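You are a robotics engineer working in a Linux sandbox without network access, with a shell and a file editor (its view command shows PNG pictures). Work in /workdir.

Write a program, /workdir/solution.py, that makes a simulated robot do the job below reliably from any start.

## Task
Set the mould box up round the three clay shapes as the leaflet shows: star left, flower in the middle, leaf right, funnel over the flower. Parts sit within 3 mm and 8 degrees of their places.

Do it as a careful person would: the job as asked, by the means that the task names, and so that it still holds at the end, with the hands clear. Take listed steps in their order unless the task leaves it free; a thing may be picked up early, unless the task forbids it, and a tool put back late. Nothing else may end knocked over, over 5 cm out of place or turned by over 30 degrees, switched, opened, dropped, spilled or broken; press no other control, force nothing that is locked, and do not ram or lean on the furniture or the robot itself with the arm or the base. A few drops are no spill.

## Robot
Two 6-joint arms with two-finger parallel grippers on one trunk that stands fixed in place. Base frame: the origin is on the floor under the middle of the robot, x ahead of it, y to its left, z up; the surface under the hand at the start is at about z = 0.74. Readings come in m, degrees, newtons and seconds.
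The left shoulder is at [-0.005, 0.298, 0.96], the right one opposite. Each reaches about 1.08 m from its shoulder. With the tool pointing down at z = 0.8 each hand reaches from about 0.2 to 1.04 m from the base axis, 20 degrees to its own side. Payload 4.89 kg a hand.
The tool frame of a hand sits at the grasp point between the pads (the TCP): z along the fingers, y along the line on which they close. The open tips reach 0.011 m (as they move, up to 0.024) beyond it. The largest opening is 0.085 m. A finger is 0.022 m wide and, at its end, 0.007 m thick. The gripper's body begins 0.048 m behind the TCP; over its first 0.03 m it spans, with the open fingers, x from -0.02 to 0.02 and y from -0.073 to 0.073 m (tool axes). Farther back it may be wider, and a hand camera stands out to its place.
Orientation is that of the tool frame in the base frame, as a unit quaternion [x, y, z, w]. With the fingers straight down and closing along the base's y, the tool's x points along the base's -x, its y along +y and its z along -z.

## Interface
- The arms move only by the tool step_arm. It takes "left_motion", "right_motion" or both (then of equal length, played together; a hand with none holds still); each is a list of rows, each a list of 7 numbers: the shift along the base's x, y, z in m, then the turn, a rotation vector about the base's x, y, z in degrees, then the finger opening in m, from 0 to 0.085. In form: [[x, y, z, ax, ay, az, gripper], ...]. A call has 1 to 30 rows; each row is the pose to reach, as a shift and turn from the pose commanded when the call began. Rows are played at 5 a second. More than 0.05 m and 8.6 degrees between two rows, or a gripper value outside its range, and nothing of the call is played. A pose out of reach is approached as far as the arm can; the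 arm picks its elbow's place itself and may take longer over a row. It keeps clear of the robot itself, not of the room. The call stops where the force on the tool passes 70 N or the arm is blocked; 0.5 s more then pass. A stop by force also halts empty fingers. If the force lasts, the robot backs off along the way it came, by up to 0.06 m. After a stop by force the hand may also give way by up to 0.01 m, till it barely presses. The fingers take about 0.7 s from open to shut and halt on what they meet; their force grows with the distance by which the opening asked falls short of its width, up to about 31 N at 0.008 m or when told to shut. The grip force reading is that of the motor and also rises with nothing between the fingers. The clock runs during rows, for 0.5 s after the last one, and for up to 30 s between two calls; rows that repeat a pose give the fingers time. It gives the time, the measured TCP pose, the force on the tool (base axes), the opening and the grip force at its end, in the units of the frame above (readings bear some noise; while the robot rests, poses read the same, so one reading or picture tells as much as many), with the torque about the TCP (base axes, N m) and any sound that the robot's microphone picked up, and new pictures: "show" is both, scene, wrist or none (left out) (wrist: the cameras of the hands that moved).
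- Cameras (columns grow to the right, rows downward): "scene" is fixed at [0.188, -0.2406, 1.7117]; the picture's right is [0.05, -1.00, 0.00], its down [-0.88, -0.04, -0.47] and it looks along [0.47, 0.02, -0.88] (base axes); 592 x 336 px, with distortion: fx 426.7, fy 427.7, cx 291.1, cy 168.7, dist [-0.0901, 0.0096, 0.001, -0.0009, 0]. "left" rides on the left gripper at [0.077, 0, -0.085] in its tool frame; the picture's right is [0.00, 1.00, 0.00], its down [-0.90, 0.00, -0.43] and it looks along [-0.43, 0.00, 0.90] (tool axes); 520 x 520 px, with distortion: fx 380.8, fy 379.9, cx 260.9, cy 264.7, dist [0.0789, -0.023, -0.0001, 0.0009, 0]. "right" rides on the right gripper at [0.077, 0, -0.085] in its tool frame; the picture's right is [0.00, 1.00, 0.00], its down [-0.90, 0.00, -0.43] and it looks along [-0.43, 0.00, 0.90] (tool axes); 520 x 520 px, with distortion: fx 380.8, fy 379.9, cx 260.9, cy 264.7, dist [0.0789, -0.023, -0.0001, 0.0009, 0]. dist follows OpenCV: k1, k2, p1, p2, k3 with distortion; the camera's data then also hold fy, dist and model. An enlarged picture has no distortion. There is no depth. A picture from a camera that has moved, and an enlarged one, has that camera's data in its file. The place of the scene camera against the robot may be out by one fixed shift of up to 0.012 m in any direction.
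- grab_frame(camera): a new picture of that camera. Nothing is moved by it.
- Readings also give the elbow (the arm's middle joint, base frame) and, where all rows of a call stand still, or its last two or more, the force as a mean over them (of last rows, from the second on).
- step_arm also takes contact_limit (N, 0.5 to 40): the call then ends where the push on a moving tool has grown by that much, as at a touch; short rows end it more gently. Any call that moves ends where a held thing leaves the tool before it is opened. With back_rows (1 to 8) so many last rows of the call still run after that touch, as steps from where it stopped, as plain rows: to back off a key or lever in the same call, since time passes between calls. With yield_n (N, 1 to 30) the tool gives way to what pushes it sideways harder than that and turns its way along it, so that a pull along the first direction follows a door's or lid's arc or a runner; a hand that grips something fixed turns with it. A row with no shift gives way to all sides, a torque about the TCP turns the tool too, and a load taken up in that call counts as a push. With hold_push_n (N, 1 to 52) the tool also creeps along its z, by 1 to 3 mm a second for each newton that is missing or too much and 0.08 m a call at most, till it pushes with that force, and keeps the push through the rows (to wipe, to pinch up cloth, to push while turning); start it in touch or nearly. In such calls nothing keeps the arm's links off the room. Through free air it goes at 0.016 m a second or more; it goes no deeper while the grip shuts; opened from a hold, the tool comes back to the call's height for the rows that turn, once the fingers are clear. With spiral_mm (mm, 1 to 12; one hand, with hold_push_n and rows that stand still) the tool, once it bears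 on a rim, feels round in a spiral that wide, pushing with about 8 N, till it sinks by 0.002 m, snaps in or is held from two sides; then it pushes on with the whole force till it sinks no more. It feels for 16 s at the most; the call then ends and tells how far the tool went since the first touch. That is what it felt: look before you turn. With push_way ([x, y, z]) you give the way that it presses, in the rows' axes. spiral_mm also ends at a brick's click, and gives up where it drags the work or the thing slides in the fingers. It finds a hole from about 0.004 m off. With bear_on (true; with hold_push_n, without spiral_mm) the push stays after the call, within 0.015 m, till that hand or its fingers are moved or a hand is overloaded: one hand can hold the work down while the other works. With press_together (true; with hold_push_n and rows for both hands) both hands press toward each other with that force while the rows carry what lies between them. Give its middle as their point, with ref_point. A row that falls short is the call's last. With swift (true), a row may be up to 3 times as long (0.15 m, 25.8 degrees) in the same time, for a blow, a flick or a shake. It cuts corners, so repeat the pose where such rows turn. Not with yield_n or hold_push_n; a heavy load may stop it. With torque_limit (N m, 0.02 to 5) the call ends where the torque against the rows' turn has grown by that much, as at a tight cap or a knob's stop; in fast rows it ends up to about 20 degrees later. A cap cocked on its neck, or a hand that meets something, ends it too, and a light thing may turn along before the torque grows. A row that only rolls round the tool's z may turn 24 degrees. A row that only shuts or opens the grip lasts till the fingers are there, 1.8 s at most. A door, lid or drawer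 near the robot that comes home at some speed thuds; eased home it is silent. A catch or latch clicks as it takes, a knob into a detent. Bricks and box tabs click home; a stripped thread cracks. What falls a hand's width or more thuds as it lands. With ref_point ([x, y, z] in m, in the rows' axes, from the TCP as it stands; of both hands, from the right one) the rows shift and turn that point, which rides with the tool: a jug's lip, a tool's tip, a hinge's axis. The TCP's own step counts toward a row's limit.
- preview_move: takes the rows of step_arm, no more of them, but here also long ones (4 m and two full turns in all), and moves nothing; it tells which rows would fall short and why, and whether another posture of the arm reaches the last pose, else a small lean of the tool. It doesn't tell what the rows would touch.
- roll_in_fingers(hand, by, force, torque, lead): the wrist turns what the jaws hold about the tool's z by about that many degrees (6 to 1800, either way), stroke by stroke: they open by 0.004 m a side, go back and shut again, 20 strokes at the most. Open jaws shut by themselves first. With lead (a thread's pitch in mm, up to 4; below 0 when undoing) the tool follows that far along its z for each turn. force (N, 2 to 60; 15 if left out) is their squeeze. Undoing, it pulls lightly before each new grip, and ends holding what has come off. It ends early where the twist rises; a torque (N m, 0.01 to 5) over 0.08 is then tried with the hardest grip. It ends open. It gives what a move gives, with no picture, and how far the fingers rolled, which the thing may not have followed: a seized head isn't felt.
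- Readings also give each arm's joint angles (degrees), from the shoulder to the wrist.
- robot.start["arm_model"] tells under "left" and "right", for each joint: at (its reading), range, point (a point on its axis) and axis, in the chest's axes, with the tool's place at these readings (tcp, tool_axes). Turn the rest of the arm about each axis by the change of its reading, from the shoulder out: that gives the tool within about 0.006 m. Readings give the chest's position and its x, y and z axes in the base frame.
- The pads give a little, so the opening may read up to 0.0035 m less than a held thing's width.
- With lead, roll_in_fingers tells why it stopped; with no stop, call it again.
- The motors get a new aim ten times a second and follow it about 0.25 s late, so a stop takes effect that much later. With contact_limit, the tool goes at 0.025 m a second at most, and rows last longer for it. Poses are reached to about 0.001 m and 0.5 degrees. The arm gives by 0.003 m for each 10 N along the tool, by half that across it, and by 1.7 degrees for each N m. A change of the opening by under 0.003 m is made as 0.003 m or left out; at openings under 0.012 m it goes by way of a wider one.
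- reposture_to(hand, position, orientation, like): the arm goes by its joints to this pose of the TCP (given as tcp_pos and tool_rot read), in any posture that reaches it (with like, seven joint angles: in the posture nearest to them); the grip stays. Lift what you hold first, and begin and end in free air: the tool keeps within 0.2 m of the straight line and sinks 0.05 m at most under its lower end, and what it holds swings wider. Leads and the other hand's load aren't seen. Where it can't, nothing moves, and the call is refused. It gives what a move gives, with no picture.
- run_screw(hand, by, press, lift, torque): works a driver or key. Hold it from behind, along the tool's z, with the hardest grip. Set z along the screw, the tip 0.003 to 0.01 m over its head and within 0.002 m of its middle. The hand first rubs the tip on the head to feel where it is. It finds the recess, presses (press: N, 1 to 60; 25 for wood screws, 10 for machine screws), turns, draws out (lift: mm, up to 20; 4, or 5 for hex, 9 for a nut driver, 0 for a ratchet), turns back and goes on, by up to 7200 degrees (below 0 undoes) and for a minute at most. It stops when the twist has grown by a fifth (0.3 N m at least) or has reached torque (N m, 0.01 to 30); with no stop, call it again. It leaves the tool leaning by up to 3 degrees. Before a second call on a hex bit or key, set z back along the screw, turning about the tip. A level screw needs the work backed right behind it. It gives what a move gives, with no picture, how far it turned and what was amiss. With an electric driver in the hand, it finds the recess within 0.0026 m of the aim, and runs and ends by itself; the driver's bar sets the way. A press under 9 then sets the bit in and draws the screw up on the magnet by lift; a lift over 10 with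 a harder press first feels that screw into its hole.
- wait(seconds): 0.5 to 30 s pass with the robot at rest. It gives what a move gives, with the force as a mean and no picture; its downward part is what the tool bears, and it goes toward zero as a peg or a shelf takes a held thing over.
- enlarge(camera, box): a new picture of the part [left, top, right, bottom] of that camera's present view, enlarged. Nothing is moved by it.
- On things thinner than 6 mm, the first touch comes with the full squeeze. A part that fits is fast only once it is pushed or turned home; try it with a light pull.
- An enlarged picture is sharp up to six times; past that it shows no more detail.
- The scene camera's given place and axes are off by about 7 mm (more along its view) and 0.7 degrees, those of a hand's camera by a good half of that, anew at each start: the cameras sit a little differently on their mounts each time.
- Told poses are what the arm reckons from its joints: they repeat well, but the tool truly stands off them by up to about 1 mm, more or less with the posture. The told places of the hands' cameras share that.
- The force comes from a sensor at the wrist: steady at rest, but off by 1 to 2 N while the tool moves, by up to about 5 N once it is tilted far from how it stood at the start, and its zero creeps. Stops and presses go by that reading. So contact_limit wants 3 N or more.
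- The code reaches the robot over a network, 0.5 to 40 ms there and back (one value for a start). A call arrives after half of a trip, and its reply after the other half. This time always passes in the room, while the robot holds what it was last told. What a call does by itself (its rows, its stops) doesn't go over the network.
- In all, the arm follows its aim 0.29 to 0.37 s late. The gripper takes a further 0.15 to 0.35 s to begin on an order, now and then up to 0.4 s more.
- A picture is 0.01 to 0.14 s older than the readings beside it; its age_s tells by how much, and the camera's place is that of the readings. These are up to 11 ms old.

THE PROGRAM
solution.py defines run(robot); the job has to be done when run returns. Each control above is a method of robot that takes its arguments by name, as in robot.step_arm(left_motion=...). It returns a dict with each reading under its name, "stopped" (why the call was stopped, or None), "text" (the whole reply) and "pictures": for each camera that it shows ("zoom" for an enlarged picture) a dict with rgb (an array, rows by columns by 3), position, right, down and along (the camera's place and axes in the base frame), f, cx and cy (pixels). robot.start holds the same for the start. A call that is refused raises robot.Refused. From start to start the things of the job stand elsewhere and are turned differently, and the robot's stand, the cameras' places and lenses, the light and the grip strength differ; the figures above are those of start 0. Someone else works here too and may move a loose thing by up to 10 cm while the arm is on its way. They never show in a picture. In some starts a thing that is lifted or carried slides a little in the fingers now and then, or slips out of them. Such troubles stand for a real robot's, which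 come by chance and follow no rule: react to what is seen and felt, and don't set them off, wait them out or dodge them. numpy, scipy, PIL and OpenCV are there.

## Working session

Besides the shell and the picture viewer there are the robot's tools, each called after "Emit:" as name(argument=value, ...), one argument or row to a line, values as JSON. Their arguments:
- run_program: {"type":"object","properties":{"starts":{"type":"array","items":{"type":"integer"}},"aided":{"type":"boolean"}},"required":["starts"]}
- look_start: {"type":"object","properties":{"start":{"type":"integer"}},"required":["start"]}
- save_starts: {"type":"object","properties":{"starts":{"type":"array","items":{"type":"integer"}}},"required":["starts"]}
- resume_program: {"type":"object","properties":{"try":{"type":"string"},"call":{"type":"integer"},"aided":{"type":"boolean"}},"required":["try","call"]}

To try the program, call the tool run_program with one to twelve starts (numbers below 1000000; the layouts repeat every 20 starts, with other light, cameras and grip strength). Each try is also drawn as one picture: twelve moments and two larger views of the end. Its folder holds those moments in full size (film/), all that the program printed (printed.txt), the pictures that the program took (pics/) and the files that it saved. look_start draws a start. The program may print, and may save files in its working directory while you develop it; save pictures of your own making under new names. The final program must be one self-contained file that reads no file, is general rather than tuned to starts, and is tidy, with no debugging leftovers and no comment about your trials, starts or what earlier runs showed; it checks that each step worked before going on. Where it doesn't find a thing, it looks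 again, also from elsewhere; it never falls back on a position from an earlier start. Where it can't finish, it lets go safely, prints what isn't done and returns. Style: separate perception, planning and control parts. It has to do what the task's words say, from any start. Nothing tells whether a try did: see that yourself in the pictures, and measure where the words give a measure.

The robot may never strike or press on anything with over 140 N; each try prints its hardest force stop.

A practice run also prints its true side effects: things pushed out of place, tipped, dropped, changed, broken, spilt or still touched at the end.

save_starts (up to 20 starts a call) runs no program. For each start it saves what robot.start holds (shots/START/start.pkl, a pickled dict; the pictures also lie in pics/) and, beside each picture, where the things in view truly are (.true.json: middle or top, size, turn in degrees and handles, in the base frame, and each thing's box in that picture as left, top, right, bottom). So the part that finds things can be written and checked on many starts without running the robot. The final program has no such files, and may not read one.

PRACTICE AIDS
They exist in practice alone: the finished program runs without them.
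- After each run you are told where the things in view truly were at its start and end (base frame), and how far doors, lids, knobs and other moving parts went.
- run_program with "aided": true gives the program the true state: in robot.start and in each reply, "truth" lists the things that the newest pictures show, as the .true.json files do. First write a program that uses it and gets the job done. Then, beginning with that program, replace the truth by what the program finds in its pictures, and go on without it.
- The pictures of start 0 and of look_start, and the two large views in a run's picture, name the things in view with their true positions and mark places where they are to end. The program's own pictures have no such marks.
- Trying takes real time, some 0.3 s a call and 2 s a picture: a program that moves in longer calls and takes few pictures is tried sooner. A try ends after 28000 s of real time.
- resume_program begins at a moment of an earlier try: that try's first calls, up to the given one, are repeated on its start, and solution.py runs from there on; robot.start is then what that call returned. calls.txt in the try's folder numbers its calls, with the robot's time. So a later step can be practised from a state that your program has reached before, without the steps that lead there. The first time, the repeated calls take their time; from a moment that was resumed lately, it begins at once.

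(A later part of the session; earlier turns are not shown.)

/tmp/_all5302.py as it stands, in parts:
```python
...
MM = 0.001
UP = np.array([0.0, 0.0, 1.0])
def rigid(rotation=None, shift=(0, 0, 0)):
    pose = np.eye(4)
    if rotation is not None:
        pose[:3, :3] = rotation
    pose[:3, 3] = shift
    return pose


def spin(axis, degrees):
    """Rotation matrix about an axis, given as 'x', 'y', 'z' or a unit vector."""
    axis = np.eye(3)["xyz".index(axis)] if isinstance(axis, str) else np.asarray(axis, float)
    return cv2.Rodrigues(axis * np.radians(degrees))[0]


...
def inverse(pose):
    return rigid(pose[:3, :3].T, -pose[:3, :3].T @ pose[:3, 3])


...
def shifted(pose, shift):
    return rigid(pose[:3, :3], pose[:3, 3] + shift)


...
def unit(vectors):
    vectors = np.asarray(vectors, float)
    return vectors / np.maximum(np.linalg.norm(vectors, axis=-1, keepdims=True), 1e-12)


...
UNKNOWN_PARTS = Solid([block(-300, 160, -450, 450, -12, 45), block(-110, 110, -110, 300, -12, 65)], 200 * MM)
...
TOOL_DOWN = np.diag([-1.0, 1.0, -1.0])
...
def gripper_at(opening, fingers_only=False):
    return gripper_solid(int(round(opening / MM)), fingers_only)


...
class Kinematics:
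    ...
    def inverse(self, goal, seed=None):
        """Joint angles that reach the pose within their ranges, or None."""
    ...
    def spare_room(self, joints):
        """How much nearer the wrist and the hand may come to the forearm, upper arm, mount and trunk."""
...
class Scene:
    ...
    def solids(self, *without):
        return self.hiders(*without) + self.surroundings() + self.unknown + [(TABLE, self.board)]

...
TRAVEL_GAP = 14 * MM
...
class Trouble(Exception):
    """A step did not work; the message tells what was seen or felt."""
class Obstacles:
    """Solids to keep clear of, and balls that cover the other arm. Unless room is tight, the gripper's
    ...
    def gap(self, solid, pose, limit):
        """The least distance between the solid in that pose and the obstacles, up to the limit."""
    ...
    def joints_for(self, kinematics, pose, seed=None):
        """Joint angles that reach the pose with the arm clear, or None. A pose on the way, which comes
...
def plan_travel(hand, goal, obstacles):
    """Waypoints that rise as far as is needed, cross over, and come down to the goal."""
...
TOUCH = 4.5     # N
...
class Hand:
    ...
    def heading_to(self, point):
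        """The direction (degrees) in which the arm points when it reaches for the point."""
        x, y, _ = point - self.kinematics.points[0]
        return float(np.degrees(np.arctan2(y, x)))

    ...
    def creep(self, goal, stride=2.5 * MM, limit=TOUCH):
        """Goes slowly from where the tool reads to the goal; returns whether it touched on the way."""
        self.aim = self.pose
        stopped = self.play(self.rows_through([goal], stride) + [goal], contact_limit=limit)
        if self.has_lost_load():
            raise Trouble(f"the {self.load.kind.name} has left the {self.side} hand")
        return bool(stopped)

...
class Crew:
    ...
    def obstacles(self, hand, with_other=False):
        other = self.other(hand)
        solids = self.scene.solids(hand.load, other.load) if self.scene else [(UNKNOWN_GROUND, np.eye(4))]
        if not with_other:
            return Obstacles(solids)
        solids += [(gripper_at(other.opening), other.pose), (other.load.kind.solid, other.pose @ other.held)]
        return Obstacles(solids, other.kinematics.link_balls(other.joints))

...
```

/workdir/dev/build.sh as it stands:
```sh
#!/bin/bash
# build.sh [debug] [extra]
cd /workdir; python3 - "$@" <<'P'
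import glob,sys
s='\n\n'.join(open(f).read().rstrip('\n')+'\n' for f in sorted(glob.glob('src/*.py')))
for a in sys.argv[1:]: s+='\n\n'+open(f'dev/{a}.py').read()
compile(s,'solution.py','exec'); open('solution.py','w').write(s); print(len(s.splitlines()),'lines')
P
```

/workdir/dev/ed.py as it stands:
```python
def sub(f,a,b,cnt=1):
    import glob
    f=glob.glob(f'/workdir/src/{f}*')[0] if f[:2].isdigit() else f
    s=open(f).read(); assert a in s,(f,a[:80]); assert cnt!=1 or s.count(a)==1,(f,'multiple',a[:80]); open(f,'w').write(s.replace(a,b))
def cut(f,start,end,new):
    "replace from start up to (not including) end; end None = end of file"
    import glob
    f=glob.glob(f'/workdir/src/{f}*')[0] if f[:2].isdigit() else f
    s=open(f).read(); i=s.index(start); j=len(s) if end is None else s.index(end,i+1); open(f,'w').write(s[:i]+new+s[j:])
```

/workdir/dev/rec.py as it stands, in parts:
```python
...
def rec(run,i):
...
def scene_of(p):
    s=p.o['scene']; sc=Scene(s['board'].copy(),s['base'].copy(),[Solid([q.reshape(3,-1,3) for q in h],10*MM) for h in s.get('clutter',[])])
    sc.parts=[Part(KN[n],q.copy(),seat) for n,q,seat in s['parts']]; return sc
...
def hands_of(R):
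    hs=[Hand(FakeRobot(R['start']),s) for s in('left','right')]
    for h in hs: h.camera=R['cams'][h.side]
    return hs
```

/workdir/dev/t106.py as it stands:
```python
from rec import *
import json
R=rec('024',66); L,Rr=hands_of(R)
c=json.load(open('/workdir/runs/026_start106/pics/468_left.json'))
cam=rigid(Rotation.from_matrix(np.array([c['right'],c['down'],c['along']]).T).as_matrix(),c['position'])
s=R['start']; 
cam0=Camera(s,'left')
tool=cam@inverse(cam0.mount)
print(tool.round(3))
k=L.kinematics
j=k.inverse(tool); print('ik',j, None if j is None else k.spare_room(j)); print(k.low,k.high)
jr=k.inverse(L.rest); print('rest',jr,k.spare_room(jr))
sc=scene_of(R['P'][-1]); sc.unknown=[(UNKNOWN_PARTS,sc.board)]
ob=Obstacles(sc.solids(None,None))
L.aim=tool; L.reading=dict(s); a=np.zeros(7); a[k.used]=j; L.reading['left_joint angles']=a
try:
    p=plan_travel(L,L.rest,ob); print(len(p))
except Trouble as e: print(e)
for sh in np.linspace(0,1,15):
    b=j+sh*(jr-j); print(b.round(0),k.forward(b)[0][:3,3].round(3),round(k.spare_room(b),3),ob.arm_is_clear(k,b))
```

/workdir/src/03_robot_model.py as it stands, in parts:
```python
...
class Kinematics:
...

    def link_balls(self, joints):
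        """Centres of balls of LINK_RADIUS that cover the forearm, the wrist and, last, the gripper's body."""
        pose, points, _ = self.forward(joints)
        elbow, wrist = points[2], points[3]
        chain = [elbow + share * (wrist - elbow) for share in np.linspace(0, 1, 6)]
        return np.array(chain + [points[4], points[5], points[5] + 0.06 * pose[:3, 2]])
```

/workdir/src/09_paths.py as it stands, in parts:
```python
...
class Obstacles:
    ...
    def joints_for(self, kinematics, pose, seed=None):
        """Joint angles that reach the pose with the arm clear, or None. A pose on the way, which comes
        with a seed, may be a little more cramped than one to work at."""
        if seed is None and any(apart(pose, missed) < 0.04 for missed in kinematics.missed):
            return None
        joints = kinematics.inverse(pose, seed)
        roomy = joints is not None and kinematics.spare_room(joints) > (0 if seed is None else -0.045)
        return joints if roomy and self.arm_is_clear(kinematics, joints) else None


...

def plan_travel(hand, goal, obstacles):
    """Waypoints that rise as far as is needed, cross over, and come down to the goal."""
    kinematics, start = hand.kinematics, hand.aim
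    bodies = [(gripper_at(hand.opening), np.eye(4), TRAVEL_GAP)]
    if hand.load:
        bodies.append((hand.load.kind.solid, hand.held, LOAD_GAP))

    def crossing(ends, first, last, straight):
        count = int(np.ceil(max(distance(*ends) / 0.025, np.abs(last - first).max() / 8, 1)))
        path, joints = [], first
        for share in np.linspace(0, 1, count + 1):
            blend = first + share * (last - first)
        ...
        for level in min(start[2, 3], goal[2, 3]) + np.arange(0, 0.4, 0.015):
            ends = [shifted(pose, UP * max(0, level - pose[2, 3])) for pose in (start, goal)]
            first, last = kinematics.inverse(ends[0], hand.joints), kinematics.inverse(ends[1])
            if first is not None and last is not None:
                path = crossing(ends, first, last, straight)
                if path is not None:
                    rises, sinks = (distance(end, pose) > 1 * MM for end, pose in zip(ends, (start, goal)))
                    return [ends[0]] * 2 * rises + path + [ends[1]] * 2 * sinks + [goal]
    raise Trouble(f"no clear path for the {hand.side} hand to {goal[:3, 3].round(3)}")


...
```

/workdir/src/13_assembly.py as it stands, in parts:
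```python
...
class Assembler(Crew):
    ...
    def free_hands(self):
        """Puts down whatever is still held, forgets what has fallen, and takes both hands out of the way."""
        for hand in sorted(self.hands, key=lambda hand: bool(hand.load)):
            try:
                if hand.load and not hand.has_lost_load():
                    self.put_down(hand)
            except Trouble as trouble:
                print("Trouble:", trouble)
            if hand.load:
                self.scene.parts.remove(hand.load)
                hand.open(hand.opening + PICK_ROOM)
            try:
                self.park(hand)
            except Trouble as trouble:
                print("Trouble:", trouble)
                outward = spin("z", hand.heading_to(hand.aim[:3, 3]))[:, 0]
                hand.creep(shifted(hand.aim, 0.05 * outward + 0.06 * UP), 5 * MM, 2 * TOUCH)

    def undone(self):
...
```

```bash
cd /workdir/dev; export PYTHONPATH=.:$PYTHONPATH; cat ../src/10_grips.py | sed -n 1,330p
```

```text
# =============================================================================================
# Planning: grips, and passing a part from hand to hand
# =============================================================================================

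PICK_ROOM, RELEASE_ROOM, TIGHT_ROOM = 9 * MM, 7 * MM, 4.5 * MM  # how much wider than the part the fingers open
HOVER = 40 * MM
LEAST_GAP, EASY_GAP = 1.2 * MM, 4 * MM
STEEPEST_TOOL = 62
HANDOVER_COST = 5.0
SHOVE_RUN_UP = 16 * MM
LOW_MEETINGS = [(x, 0, 0.2) for x in (0.45, 0.55, 0.65)]        # heights count from the top of the base
HIGH_MEETINGS = [(x, y, 0.27) for x in (0.55, 0.65) for y in (0, 0.1, -0.1)]


@dataclass(eq=False)
class Grip:
    tool: np.ndarray    # the tool's pose in the part's frame
    width: float
    cost: float
    room: float = PICK_ROOM
    site: Site = None


@dataclass
class Transfer:
    """How a part gets into its seat; with two hands they meet with the part in the meeting pose."""
    cost: float
    picker: "Hand"
    pick_grip: Grip
    placer: "Hand"
    place_grip: Grip
    seat: int
    target: np.ndarray  # the part's pose in the base's frame
    meeting: np.ndarray = None


def pad_cover(across, along):
    """The share of a patch's points that lie well inside the pad; along is measured back from its tip."""
    inside = 5 * MM - np.hypot(np.maximum(np.abs(across) - 6 * MM, 0), np.maximum(5 * MM - along, 0))
    return np.mean(np.clip(inside / (3 * MM), 0, 1) * (along < 30 * MM), axis=-1)


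@functools.lru_cache(maxsize=None)
def grips_of(kind):
    """Grips all round each of the part's sites, cheaper the better the pads cover it."""
    depths, offsets = (np.ravel(grid)[:, None] * MM
                       for grid in np.meshgrid([0.5, 2, 3.5, 5, 7, 9], [0, -3, 3, -6, 6, -8.5, 8.5]))
    grips = []
    for site, angle in itertools.product(kind.sites, range(0, 360, 15)):
        middle = np.vstack(site.patches).mean(0)
        z = spin(site.axis, angle) @ (-UP if abs(site.axis[2]) < 0.5 else np.eye(3)[0])
        x = np.cross(site.axis, z)
        cover = np.min([pad_cover((points - middle) @ x - offsets, depths - (points - middle) @ z)
                        for points in site.patches], axis=0)
        costs = site.cost + 3 * (1 - cover) ** 2 + 0.5 * (1 - cover) + (40 * np.abs(offsets) + 5 * depths)[:, 0]
        for k, side in itertools.product(np.flatnonzero(cover > 0.33), (1, -1)):
            origin = middle + x * offsets[k] + z * (depths[k] - tip_reach(site.width))
            tool = rigid(np.stack([side * x, side * site.axis, z], 1), origin)
            grips.append(Grip(tool, site.width, costs[k], site=site))
    return grips


def makeshift_grips(part):
    """Grips across the part just as it lies, good only for lifting it out of a tight spot."""
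    solid, grips = part.kind.solid, []
    reach = np.linspace(-1, 1, 11) * (2 * MM + 0.85 * solid.radius)
    most_level = min(part.pose[:3, :3].T, key=lambda axis: abs(axis[2]))
    headings = np.degrees(np.arctan2(most_level[1], most_level[0])) + np.arange(0, 180, 11.25)
    for heading, lean, roll in itertools.product(headings, (0, 20, -20, 40, -40), (0, 8, -8, 15, -15)):
        axes = part.pose[:3, :3].T @ spin("z", heading) @ spin("y", lean) @ spin("x", roll) @ TOOL_DOWN
        x, y, z = ((solid.points - solid.centre) @ axes).T
        for offset, depth in itertools.product(reach, z.min() + np.array([4, 7, 9, 11, 14, 18]) * MM):
            between_pads = (np.abs(x - offset) < PAD_HALF_WIDTH) & (z < depth)
            if between_pads.sum() < 10:
                continue
            low, high = y[between_pads].min(), y[between_pads].max()
            touched = [np.c_[x, z][between_pads & (np.abs(y - face) < 0.4 * MM)] for face in (low, high)]
            skew = np.linalg.norm(np.maximum(np.max([points.min(0) for points in touched], axis=0)
                                             - np.min([points.max(0) for points in touched], axis=0), 0))
            cover = min(pad_cover(points[:, 0] - offset, depth - points[:, 1]) for points in touched)
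            width = high - low
            if 4 * MM < width < WIDEST - PICK_ROOM and skew < 0.2 * width and cover > 0.3:
                origin = solid.centre + axes @ [offset, (low + high) / 2, depth - tip_reach(width)]
                cost = 3 + 3 * (1 - cover) + 10 * skew / width + 30 * abs(offset)
                grips += [Grip(rigid(axes * (side, side, 1), origin), width, cost + extra, room)
                          for side in (1, -1) for room, extra in ((PICK_ROOM, 0), (TIGHT_ROOM, 2))]
    return grips


@functools.lru_cache(maxsize=None)
def outer_corners(opening):
    """The corners of the fingers and the camera that are the first to meet something."""
    half, tip = opening / 2 / MM, tip_reach(opening) / MM
    corners = [(x, half + y, tip - z) for x, y, z in ((6, 0, 0), (6, 7, 0), (11, 0, 5), (11, 7, 5), (7.5, 13.5, 5.5),
                                                      (11, 7, 15), (14, 32, 36))]
    corners = [(x * a, y * b, z) for x, y, z in corners for a in (1, -1) for b in (1, -1)]
    return np.array(corners + [(107, 21, -78), (107, -21, -78)]) * MM


def rough_costs(grips, poses, obstacles, room):
    """What each grip costs for leaning the tool when the part is in the poses, which differ only in
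    place and heading; infinite where a corner of the gripper meets an obstacle in all of them."""
    tools = np.array([grip.tool for grip in grips])
    axes = poses[0][2, :3] @ tools[:, :3, :3]
    tilt = np.degrees(np.arccos(np.clip(-axes[:, 2], -1, 1)))
    costs = (tilt / 32) ** 2 + tilt / 60 + 4 * axes[:, 1] ** 2
    left = np.flatnonzero(tilt < STEEPEST_TOOL)
    corners = np.array([outer_corners(round(grip.width + min(room, grip.room), 4)) for grip in grips])
    corners = corners @ tools[:, :3, :3].transpose(0, 2, 1) + tools[:, None, :3, 3]
    clear = np.zeros(len(grips), bool)
    for pose in poses:
        clear[left] = obstacles.point_gaps(apply(pose, corners[left]), EASY_GAP).min(1) >= LEAST_GAP
        left = left[~clear[left]]
    return np.where(clear, costs, np.inf)


def gap_cost(obstacles, stages):
    """What the tightest of the (opening, tool pose) stages costs; infinite if it is too tight."""
    gap = EASY_GAP
    for opening, tool in stages:
        gap = min(gap, obstacles.gap(gripper_at(opening), tool, EASY_GAP))
        if gap < LEAST_GAP:
            return np.inf
    return 1.5 * ((EASY_GAP - gap) / (EASY_GAP - LEAST_GAP)) ** 2


def approach(tool, opening):
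    return [(opening, backed_off(tool, share * HOVER)) for share in (0, 0.3, 0.65, 1)]


@functools.lru_cache(maxsize=20000)
def fits_round(kind, grip):
    """Whether the gripper comes in and shuts without meeting the part anywhere but at the pads."""
    part = Obstacles([(kind.solid, np.eye(4))])
    return (part.gap(gripper_at(grip.width + 2.5 * MM), grip.tool, 1 * MM) > 0.6 * MM
            and gap_cost(part, approach(grip.tool, grip.width + grip.room)) < np.inf)


def reach_cost(hand, obstacles, tool):
    """What it costs the arm to work at that pose; infinite if it cannot come and go there."""
    joints = obstacles.joints_for(hand.kinematics, tool)
    if joints is None or any(obstacles.joints_for(hand.kinematics, pose, joints) is None
                             for pose in (backed_off(tool, HOVER), shifted(tool, 0.09 * UP))):
        return np.inf
    camera_ahead = tool[:3, 0] @ spin("z", hand.heading_to(tool[:3, 3]))[:, 0]
    return 0.1 * (1 + camera_ahead) + (max(0, 60 - joints[2]) / 50) ** 2 + (max(0, abs(joints[4] - 90) - 40) / 40) ** 2


class TransferPlanner:
    """Finds the cheapest way to bring a part from where it lies into one of the free seats."""

    def __init__(self, scene, part, hands, also=(), makeshift=False):
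        self.part, self.kind, self.hands, self.base = part, part.kind, hands, scene.base
        self.round_pick = Obstacles(scene.solids(part), tight=makeshift)
        self.round_seat = Obstacles(scene.solids(part) + list(also))
        self.targets = [(seat, self.kind.places[seat] @ flat_pose(0, 0, 0, turn))
                        for seat in scene.free_seats(self.kind)[:1 if self.kind in WALLS else None]
                        for turn in self.kind.turns[::4 if len(self.kind.turns) > 2 else 1]]
        self.grips = grips_of(self.kind) + (makeshift_grips(part) if makeshift else [])
        self.grip_costs = np.array([grip.cost for grip in self.grips])
        self.pick_tilts = rough_costs(self.grips, [part.pose], self.round_pick, PICK_ROOM)
        self.place_tilts = rough_costs(self.grips, [scene.base @ target for _, target in self.targets],
                                       self.round_seat, RELEASE_ROOM)

    def picks(self, grip):
        """The cost for each hand that can pick the part up with the grip."""
        tool = self.part.pose @ grip.tool
        stages = [(grip.width, shifted(tool, UP * rise)) for rise in (0, 0.015)]
        cost = gap_cost(self.round_pick, approach(tool, grip.width + grip.room) + stages)
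        if cost == np.inf or not fits_round(self.kind, grip):
            return {}
        costs = {hand: cost + reach_cost(hand, self.round_pick, tool) for hand in self.hands}
        return {hand: cost for hand, cost in costs.items() if cost < np.inf}

    def places(self, grip, hands):
        """The (cost, seat, target) of the best placing for each of the hands that has one."""
        best = {}
        for seat, target in self.targets:
            tool = self.base @ target @ grip.tool
            stages = [(grip.width, shifted(tool, UP * rise)) for rise in (0, 0.012, 0.03)]
            gaps = gap_cost(self.round_seat, stages + approach(tool, grip.width + RELEASE_ROOM))
            for hand in hands if gaps < np.inf and fits_round(self.kind, grip) else ():
                cost = gaps + reach_cost(hand, self.round_seat, tool)
                if cost < best.get(hand, (np.inf,))[0]:
                    best[hand] = cost, seat, target
            hands = [hand for hand in hands if best.get(hand, (np.inf,))[0] > 0.2]
            if not hands:
                break
        return best

    def with_one_hand(self, most):
        bounds, best = self.grip_costs + self.pick_tilts + self.place_tilts, None
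        for k in np.argsort(bounds)[:900]:
            if bounds[k] > (best.cost - 0.4 if best else most):
                break
            grip = self.grips[k]
            picks = {hand: cost for hand, cost in self.picks(grip).items() if not best or bounds[k] + cost < best.cost}
            for hand, (cost, seat, target) in (self.places(grip, picks) if picks else {}).items():
                if bounds[k] + picks[hand] + cost < (best.cost if best else most):
                    best = Transfer(bounds[k] + picks[hand] + cost, hand, grip, hand, grip, seat, target)
        return best

    def shortlist(self, tilts, options_of):
        """The cheapest workable grips, a few of each site and direction, with what options_of gives for them."""
        bounds, found, alike = self.grip_costs + tilts, [], collections.Counter()
        for k in np.argsort(bounds)[:min(3000, np.isfinite(bounds).sum())]:
            grip = self.grips[k]
            direction = (grip.site, *grip.tool[:3, 1:3].round(2).ravel())
            wanted = len(found) < 90 and alike[grip.width] < 60 and alike[grip.site] < 24 and alike[direction] < 3
            options = wanted and options_of(grip)
            if options:
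                alike.update([grip.width, grip.site, direction])
                found.append((bounds[k], grip, options))
        return found

    def with_two_hands(self):
        firsts = self.shortlist(self.pick_tilts, self.picks)
        seconds = self.shortlist(self.place_tilts, lambda grip: self.places(grip, self.hands))
        transfers = [Transfer(HANDOVER_COST + first + picks[giver] + second + places[taker][0],
                              giver, given, taker, taken, *places[taker][1:])
                     for (first, given, picks), (second, taken, places) in itertools.product(firsts, seconds)
                     for giver, taker in itertools.product(picks, places)
                     if giver is not taker and given.tool[:3, 2] @ taken.tool[:3, 2] < 0.3]
        fitting = (transfer for transfer in sorted(transfers, key=lambda transfer: transfer.cost)
                   if grips_go_together(transfer.pick_grip, transfer.place_grip))
        for transfer in itertools.islice(fitting, 12):
            for points in LOW_MEETINGS, HIGH_MEETINGS:
                transfer.meeting = plan_meeting(transfer, self.round_pick, points + self.base[2, 3] * UP)
                if transfer.meeting is not None:
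                    return transfer
        return None

    def any_pick(self):
        """The best hand and grip to pick the part up with and to right it about the closing line; or None."""
        unrighting = 4 * np.abs([grip.tool[2, 1] for grip in self.grips])
        options = self.shortlist(self.pick_tilts + unrighting, self.picks)
        picks = [(bound + cost, hand, grip) for bound, grip, costs in options for hand, cost in costs.items()]
        return min(picks, key=lambda pick: pick[0])[1:] if picks else None

    def cheapest(self):
        """The best transfer, or None."""
        direct = self.with_one_hand(HANDOVER_COST + 8)
        if direct and direct.cost < HANDOVER_COST + 2:
            return direct
        return min(filter(None, (direct, self.with_two_hands())), key=lambda transfer: transfer.cost, default=None)


def grips_go_together(given, taken):
    """Whether one hand can take hold, and the other let go and leave, without the two touching."""
    return all(gap_cost(Obstacles([(gripper_at(still.width), still.tool)]),
                        [(moving.width, moving.tool)] + approach(moving.tool, moving.width + PICK_ROOM)) < 0.6
               for still, moving in ((given, taken), (taken, given)))


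def plan_meeting(transfer, obstacles, points):
    """The part's pose, at one of the points, in which both arms can hold it with ease; or None."""
    sides = ((transfer.picker, transfer.pick_grip), (transfer.placer, transfer.place_grip))
    angles = list(itertools.product(range(0, 360, 15), range(45, 181, 15), range(0, 360, 30)))
    turns = Rotation.from_euler("ZYZ", angles, degrees=True).as_matrix() @ transfer.pick_grip.tool[:3, :3].T
    costs = np.zeros(len(turns))
    for hand, grip in sides:
        tools = turns @ grip.tool[:3, :3]
        costs -= tools[:, :, 2] @ unit([0.4, -np.sign(hand.rest[1, 3]), -0.6]) + 0.25 * tools[:, 2, 0]
    best, found = (np.inf, None), 0
    for k, point in itertools.product(np.argsort(costs)[:300], points):
        meeting = rigid(turns[k], point)
        cost = costs[k]
        for hand, grip in sides:
            tool = meeting @ grip.tool
            if cost < best[0]:
                far = obstacles.joints_for(hand.kinematics, backed_off(tool, 3 * HOVER))
                cost += np.inf if far is None else reach_cost(hand, obstacles, tool)
        if cost < best[0]:
            best = cost, meeting
        found += best[1] is not None
        if found > 120:
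            break
    return best[1]


def plan_shove(scene, part, hands):
    """A hand, and the two tool poses between which its shut fingers push the part along to where it
    can be picked up; None if there is no such push."""
    solid, rest = part.kind.solid, replace(scene, parts=[other for other in scene.parts if other is not part])
    obstacles, points = Obstacles(rest.solids(), tight=True), apply(part.pose, solid.points) - part.middle
    sunk = min(obstacles.gap(solid, part.pose, 1 * MM), 0) - 1 * MM
    for length, heading in itertools.product((0.03, 0.06), yaw_of(scene.base) + np.arange(0, 360, 30)):
        frame = spin("z", heading)
        slides = np.linspace(0, length, 7)[:, None] * frame[:, 0]
        if any(obstacles.gap(solid, shifted(part.pose, slide), 1 * MM) < sunk for slide in slides):
            continue
        rear, _, bottom = (points @ frame)[np.abs(points @ frame[:, 1]) < PAD_HALF_WIDTH].min(0)
        for side, rise, hand in itertools.product((90, -90), (2 * MM, 4 * MM), hands):
            start = rigid(spin("z", heading + side) @ TOOL_DOWN,
                          part.middle + frame @ [rear - SHOVE_RUN_UP, 0, bottom + rise + tip_reach(0)])
            end = shifted(start, slides[-1] + (SHOVE_RUN_UP - 7 * MM) * frame[:, 0])
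            stages = approach(start, 0) + approach(end, 0) + [(0, between(start, end, k / 8)) for k in range(8)]
            if max(gap_cost(obstacles, stages), *(reach_cost(hand, obstacles, tool) for tool in (start, end))) < np.inf:
                moved = Part(part.kind, shifted(part.pose, slides[-1]))
                if TransferPlanner(rest, moved, hands, makeshift=True).any_pick():
                    return hand, start, end
                break
    return None


def plan_put_down(scene, hand):
    """The tool pose that sets the held part, as nearly upright as can be, on a free spot of the table; or None."""
    solid = hand.load.kind.solid
    obstacles = Obstacles(scene.solids(hand.load))
    others = Obstacles(scene.part_solids(hand.load) + scene.surroundings())
    spots = [apply(scene.board, [x, y, -BOARD_HEIGHT]) for x in (-0.23, -0.29) for y in np.arange(-0.25, 0.26, 0.05)]
    spots.sort(key=lambda spot: np.linalg.norm(spot - hand.pose[:3, 3]) + 8 * max(0, 0.44 - np.hypot(*spot[:2])))
    attitudes = [rigid(spin("y", lean) @ spin("x", roll) @ TOOL_DOWN)
                 for lean in range(-60, 61, 5) for roll in (0, 10, -10, 20, -20)]
    attitudes.sort(key=lambda tool: tilt_of(tool @ hand.held) - 0.3 * tilt_of(tool))
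    for attitude, spot, heading in itertools.product(attitudes, spots[:12], (0, 180, 90, -90)):
        tool = flat_pose(0, 0, 0, heading) @ attitude
        corners = apply(tool @ hand.held, solid.corners)
        tool = shifted(tool, spot - np.r_[corners.mean(0)[:2], corners[:, 2].min()])
        stages = approach(tool, hand.opening + PICK_ROOM) + [(hand.opening, tool)]
        if (gap_cost(obstacles, stages) < np.inf and others.gap(solid, tool @ hand.held, 0.04) >= 0.04
                and reach_cost(hand, obstacles, tool) < np.inf):
            return tool
    return None
```

```bash
cd /workdir/dev; export PYTHONPATH=.:$PYTHONPATH; cat > tdead.py <<'E'
from rec import *
rng=np.random.default_rng(int(sys.argv[1]) if len(sys.argv)>1 else 0)
N=int(sys.argv[2]) if len(sys.argv)>2 else 300
R=rec('024',66); hs=hands_of(R); sc=scene_of(R['P'][-1])
def setat(h,pose,j):
    h.aim=pose; h.reading=dict(R['start']); a=np.zeros(7); a[h.kinematics.used]=j; h.reading[h.side+'_joint angles']=a
bad=0;n=0;t0=time.time(); edge=0; badedge=0; B=[]
while n<N:
    h=hs[rng.integers(2)]; k=h.kinematics
    low=rng.random()<.5
    sc.unknown=[] if low else [(UNKNOWN_PARTS,sc.board)]
    ob=Obstacles(sc.solids(None,None))
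    # random pose, pushed to the edge of what is accepted in half of the cases
    p=np.array([rng.uniform(.3,.95),rng.uniform(-.5,.5),rng.uniform(.80,.87) if low else rng.uniform(.9,1.1)])
    Rm=spin('z',rng.uniform(-180,180))@spin('x',rng.uniform(0,60 if low else 45))@spin('z',rng.uniform(-180,180))@TOOL_DOWN
    pose=rigid(Rm,p)
    ok=lambda q: ob.gap(gripper_at(h.opening),q,3*MM)>=3*MM and ob.joints_for(k,q) is not None
    if not ok(pose): continue
    onedge=rng.random()<.6
    if onedge:
        d=np.r_[rng.normal(size=2),0]; d=unit(d); a,b=0,.5
        for _ in range(11):
            m=(a+b)/2
            if ok(shifted(pose,d*m)): a=m
            else: b=m
        pose=shifted(pose,d*a)
        if not(.25<pose[0,3]<1.0 and abs(pose[1,3])<.6): continue
    j=ob.joints_for(k,pose); n+=1; edge+=onedge
    setat(h,shifted(pose,rng.normal(size=3)*.7*MM),j+rng.normal(size=6)*.5)
    try: plan_travel(h,h.rest,ob)
    except Trouble:
        bad+=1; badedge+=onedge; msg=''
        if 'plan_escape' in globals():
            t1=time.time(); e=plan_escape(h,ob); setat(h,e,k.inverse(e,j) if k.inverse(e,j) is not None else j)
            try: plan_travel(h,h.rest,ob); msg='escaped by %s'%((e-pose)[:3,3]).round(3)
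            except Trouble: msg='STILL STUCK %s'%((e-pose)[:3,3]).round(3)
            msg+=' %.1fs'%(time.time()-t1)
        print(h.side,'low' if low else 'high','edge' if onedge else '',pose[:3,3].round(3),j.round(0),round(k.spare_room(j),3),msg)
print(n,'poses',edge,'on edge; dead ends',bad,'of them on edge',badedge,round(time.time()-t0),'s')
E
timeout 550 python3 tdead.py 0 300
```

```text
right low edge [0.678 0.411 0.865] [ 47.  81.  12. 127.  95. 161.] 0.087 
left high edge [0.926 0.177 1.022] [   5.   63.   12.   81.   81. -122.] 0.088 
right high edge [ 0.96  -0.132  1.   ] [  8.  67.  12.  93.  84. -96.] 0.06 
left low edge [0.828 0.311 0.83 ] [   7.   75.   16.   59.  119. -132.] 0.044 
right high edge [0.834 0.128 0.971] [ 35.  72.  12. 101. 124.  77.] 0.037 
right high edge [0.479 0.451 1.074] [ 60.  65.  12. 105. 104. 140.] 0.071 
left high edge [0.832 0.504 1.074] [-27.  60.  12.  42.  55. -22.] 0.08 
left low edge [ 0.359 -0.391  0.86 ] [ 58.  73.  12.  73.  79. 149.] 0.11 
left high edge [ 0.548 -0.247  1.031] [ 55.  64.  12.  65. 129. 123.] 0.027 
right high edge [0.724 0.121 0.944] [ 34.  68.  12.  74. 104. 104.] 0.07 
right low edge [0.8   0.111 0.822] [ 30.  77.  12.  89. 100. 147.] 0.077 
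right high edge [0.463 0.49  1.084] [ 58.  65.  12. 111.  89. -18.] 0.044 
left high edge [ 0.593 -0.119  1.059] [ 44.  60.  12.  51. 119.  82.] 0.046 
right high edge [0.326 0.417 1.016] [66. 63. 12. 79. 98. -8.] 0.036 
right low edge [ 0.422 -0.16   0.826] [  18.   11.  132.  144.   90. -171.] 0.094 
left high edge [0.943 0.22  0.961] [  0.  67.  12.  81.  76. -61.] 0.058 
left high edge [0.464 0.069 1.031] [  18.   12.   93.   87.   71. -171.] 0.121 
right high edge [ 0.888 -0.294  0.921] [ -3.  69.  12.  66.  81. 159.] 0.107 
left high edge [ 0.318 -0.463  1.047] [60. 63. 12. 85. 70. 82.] 0.123 
left low  [0.717 0.395 0.817] [ -18.   41.  123.  209.   68. -171.] 0.125 
right low edge [0.699 0.136 0.861] [  42.   76.   12.   72.  127. -129.] 0.031 
right high edge [ 0.895 -0.475  1.04 ] [ -11.   61.   12.   69.   98. -112.] 0.053 
left high edge [0.933 0.52  1.012] [-15.  63.  12.  78.  90.  86.] 0.093 
left high edge [ 0.558 -0.354  0.953] [  55.   70.   12.   91.  115. -109.] 0.024 
left high edge [0.288 0.121 0.935] [ 16. -22. 145. 132.  68. 171.] 0.007 
left high edge [ 0.771 -0.127  0.95 ] [ 28.  68.  12.  81.  86. 146.] 0.1 
right low edge [0.286 0.529 0.849] [ 70.  78.  12. 105.  94.  69.] 0.088 
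left low edge [ 0.675 -0.403  0.865] [ 38.  81.  12. 121.  57.  83.] 0.139 
right high edge [ 0.935 -0.352  1.066] [-12.  61.  12.  71.  60. 149.] 0.135 
right low edge [0.778 0.271 0.828] [ 37.  80.  12. 113.  95. -91.] 0.038 
right low edge [0.485 0.467 0.867] [ 46.  80.  12. 101.  45. 103.] 0.15 
300 poses 168 on edge; dead ends 31 of them on edge 30 30 s
```

```bash
cd /workdir/dev; export PYTHONPATH=.:$PYTHONPATH; cp -r ../src /tmp/src_final1; cat > e1.py <<'E'
from ed import *
sub('03','''    def link_balls(self, joints):''','''    def is_easy(self, joints):
        """Whether the arm can work in this posture and still leave it if it ends up a little beside it."""
        within = np.all((joints > self.low + (2, 2, 8, 2, 2, 2)) & (joints < self.high - 2))
        return within and self.spare_room(joints) > 0

    def link_balls(self, joints):''')
sub('09','''        roomy = joints is not None and kinematics.spare_room(joints) > (0 if seed is None else -0.045)
''','''        if joints is None:
            return None
        roomy = kinematics.is_easy(joints) if seed is None else kinematics.spare_room(joints) > -0.045
''')
sub('09','''def plan_travel(hand, goal, obstacles):
    """Waypoints that rise as far as is needed, cross over, and come down to the goal."""
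    kinematics, start = hand.kinematics, hand.aim
''','''def find_path(hand, start, goal, obstacles):
    """Waypoints that rise as far as is needed, cross over, and come down to the goal; or None."""
    kinematics = hand.kinematics
''')
sub('09','''    raise Trouble(f"no clear path for the {hand.side} hand to {goal[:3, 3].round(3)}")
''','''    return None


def plan_travel(hand, goal, obstacles):
    path = find_path(hand, hand.aim, goal, obstacles)
    if path is None:
        raise Trouble(f"no clear path for the {hand.side} hand to {goal[:3, 3].round(3)}")
    return path


def plan_escape(hand, obstacles):
    """For a hand with no path to its rest: a pose close by that has one, or else a step up and toward the rest."""
    gripper = gripper_at(hand.opening)
    least_gap = obstacles.gap(gripper, hand.aim, TRAVEL_GAP) - 0.5 * MM
    for length, rise, heading in itertools.product((0.03, 0.07), (1, 0.2), range(0, 360, 45)):
        step = length * (spin("z", heading)[:, 0] + rise * UP)
        way = [shifted(hand.aim, share * step) for share in np.linspace(0.2, 1, 5)]
        if all(obstacles.gap(gripper, pose, TRAVEL_GAP) > least_gap for pose in way):
            if find_path(hand, way[-1], hand.rest, obstacles) is not None:
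                return way[-1]
    return shifted(hand.aim, 0.04 * (unit((hand.rest - hand.aim)[:3, 3]) + UP))
''')
sub('13','''                outward = spin("z", hand.heading_to(hand.aim[:3, 3]))[:, 0]
                hand.creep(shifted(hand.aim, 0.05 * outward + 0.06 * UP), 5 * MM, 2 * TOUCH)
''','''                hand.creep(plan_escape(hand, self.obstacles(hand)), 5 * MM, 2 * TOUCH)
''')
E
python3 e1.py; (timeout 560 python3 tdead.py 0 1200 > /tmp/d0.txt &  timeout 560 python3 tdead.py 1 1200 > /tmp/d1.txt; wait); cat /tmp/d0.txt /tmp/d1.txt
```

```text
right high edge [ 0.332 -0.406  1.093] [ -71.  -80.  136.   77.   58. -121.] 0.025 escaped by [ 0.029 -0.001  0.03 ] 0.0s
left high edge [0.934 0.464 0.916] [ -11.   66.   20.   83.   93. -117.] 0.065 escaped by [-0.022  0.022  0.031] 0.9s
1200 poses 665 on edge; dead ends 2 of them on edge 2 82 s
1200 poses 658 on edge; dead ends 0 of them on edge 0 81 s
```

```bash
cd /workdir/dev; export PYTHONPATH=.:$PYTHONPATH; sed -e 's/^rng=/Kinematics.is_easy=lambda s,j: s.spare_room(j)>0\nrng=/' tdead.py > tdead2.py; timeout 500 python3 tdead2.py 0 300 | awk '{print $1,$2,$(NF-6),$(NF-5),$(NF-4),$(NF-3),$(NF-2),$(NF-1),$NF}' | sort | awk '/STUCK/{s++; print} /escaped/{e++} END{print e" escaped, "s+0" stuck"}'
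cat >> t106.py <<'E'
print('accepted now:',ob.joints_for(k,tool) is not None)
L.aim=shifted(tool,[.0005,-.0005,0]); print('path',find_path(L,L.aim,L.rest,ob) is not None)
e=plan_escape(L,ob); print('escape',(e-L.aim)[:3,3],find_path(L,e,L.rest,ob) is not None)
E
python3 t106.py | tail -3; cd ..; dev/build.sh debug
```

```text
30 escaped, 0 stuck
accepted now: False
path False
escape [0.   0.03 0.03] True
2442 lines
```

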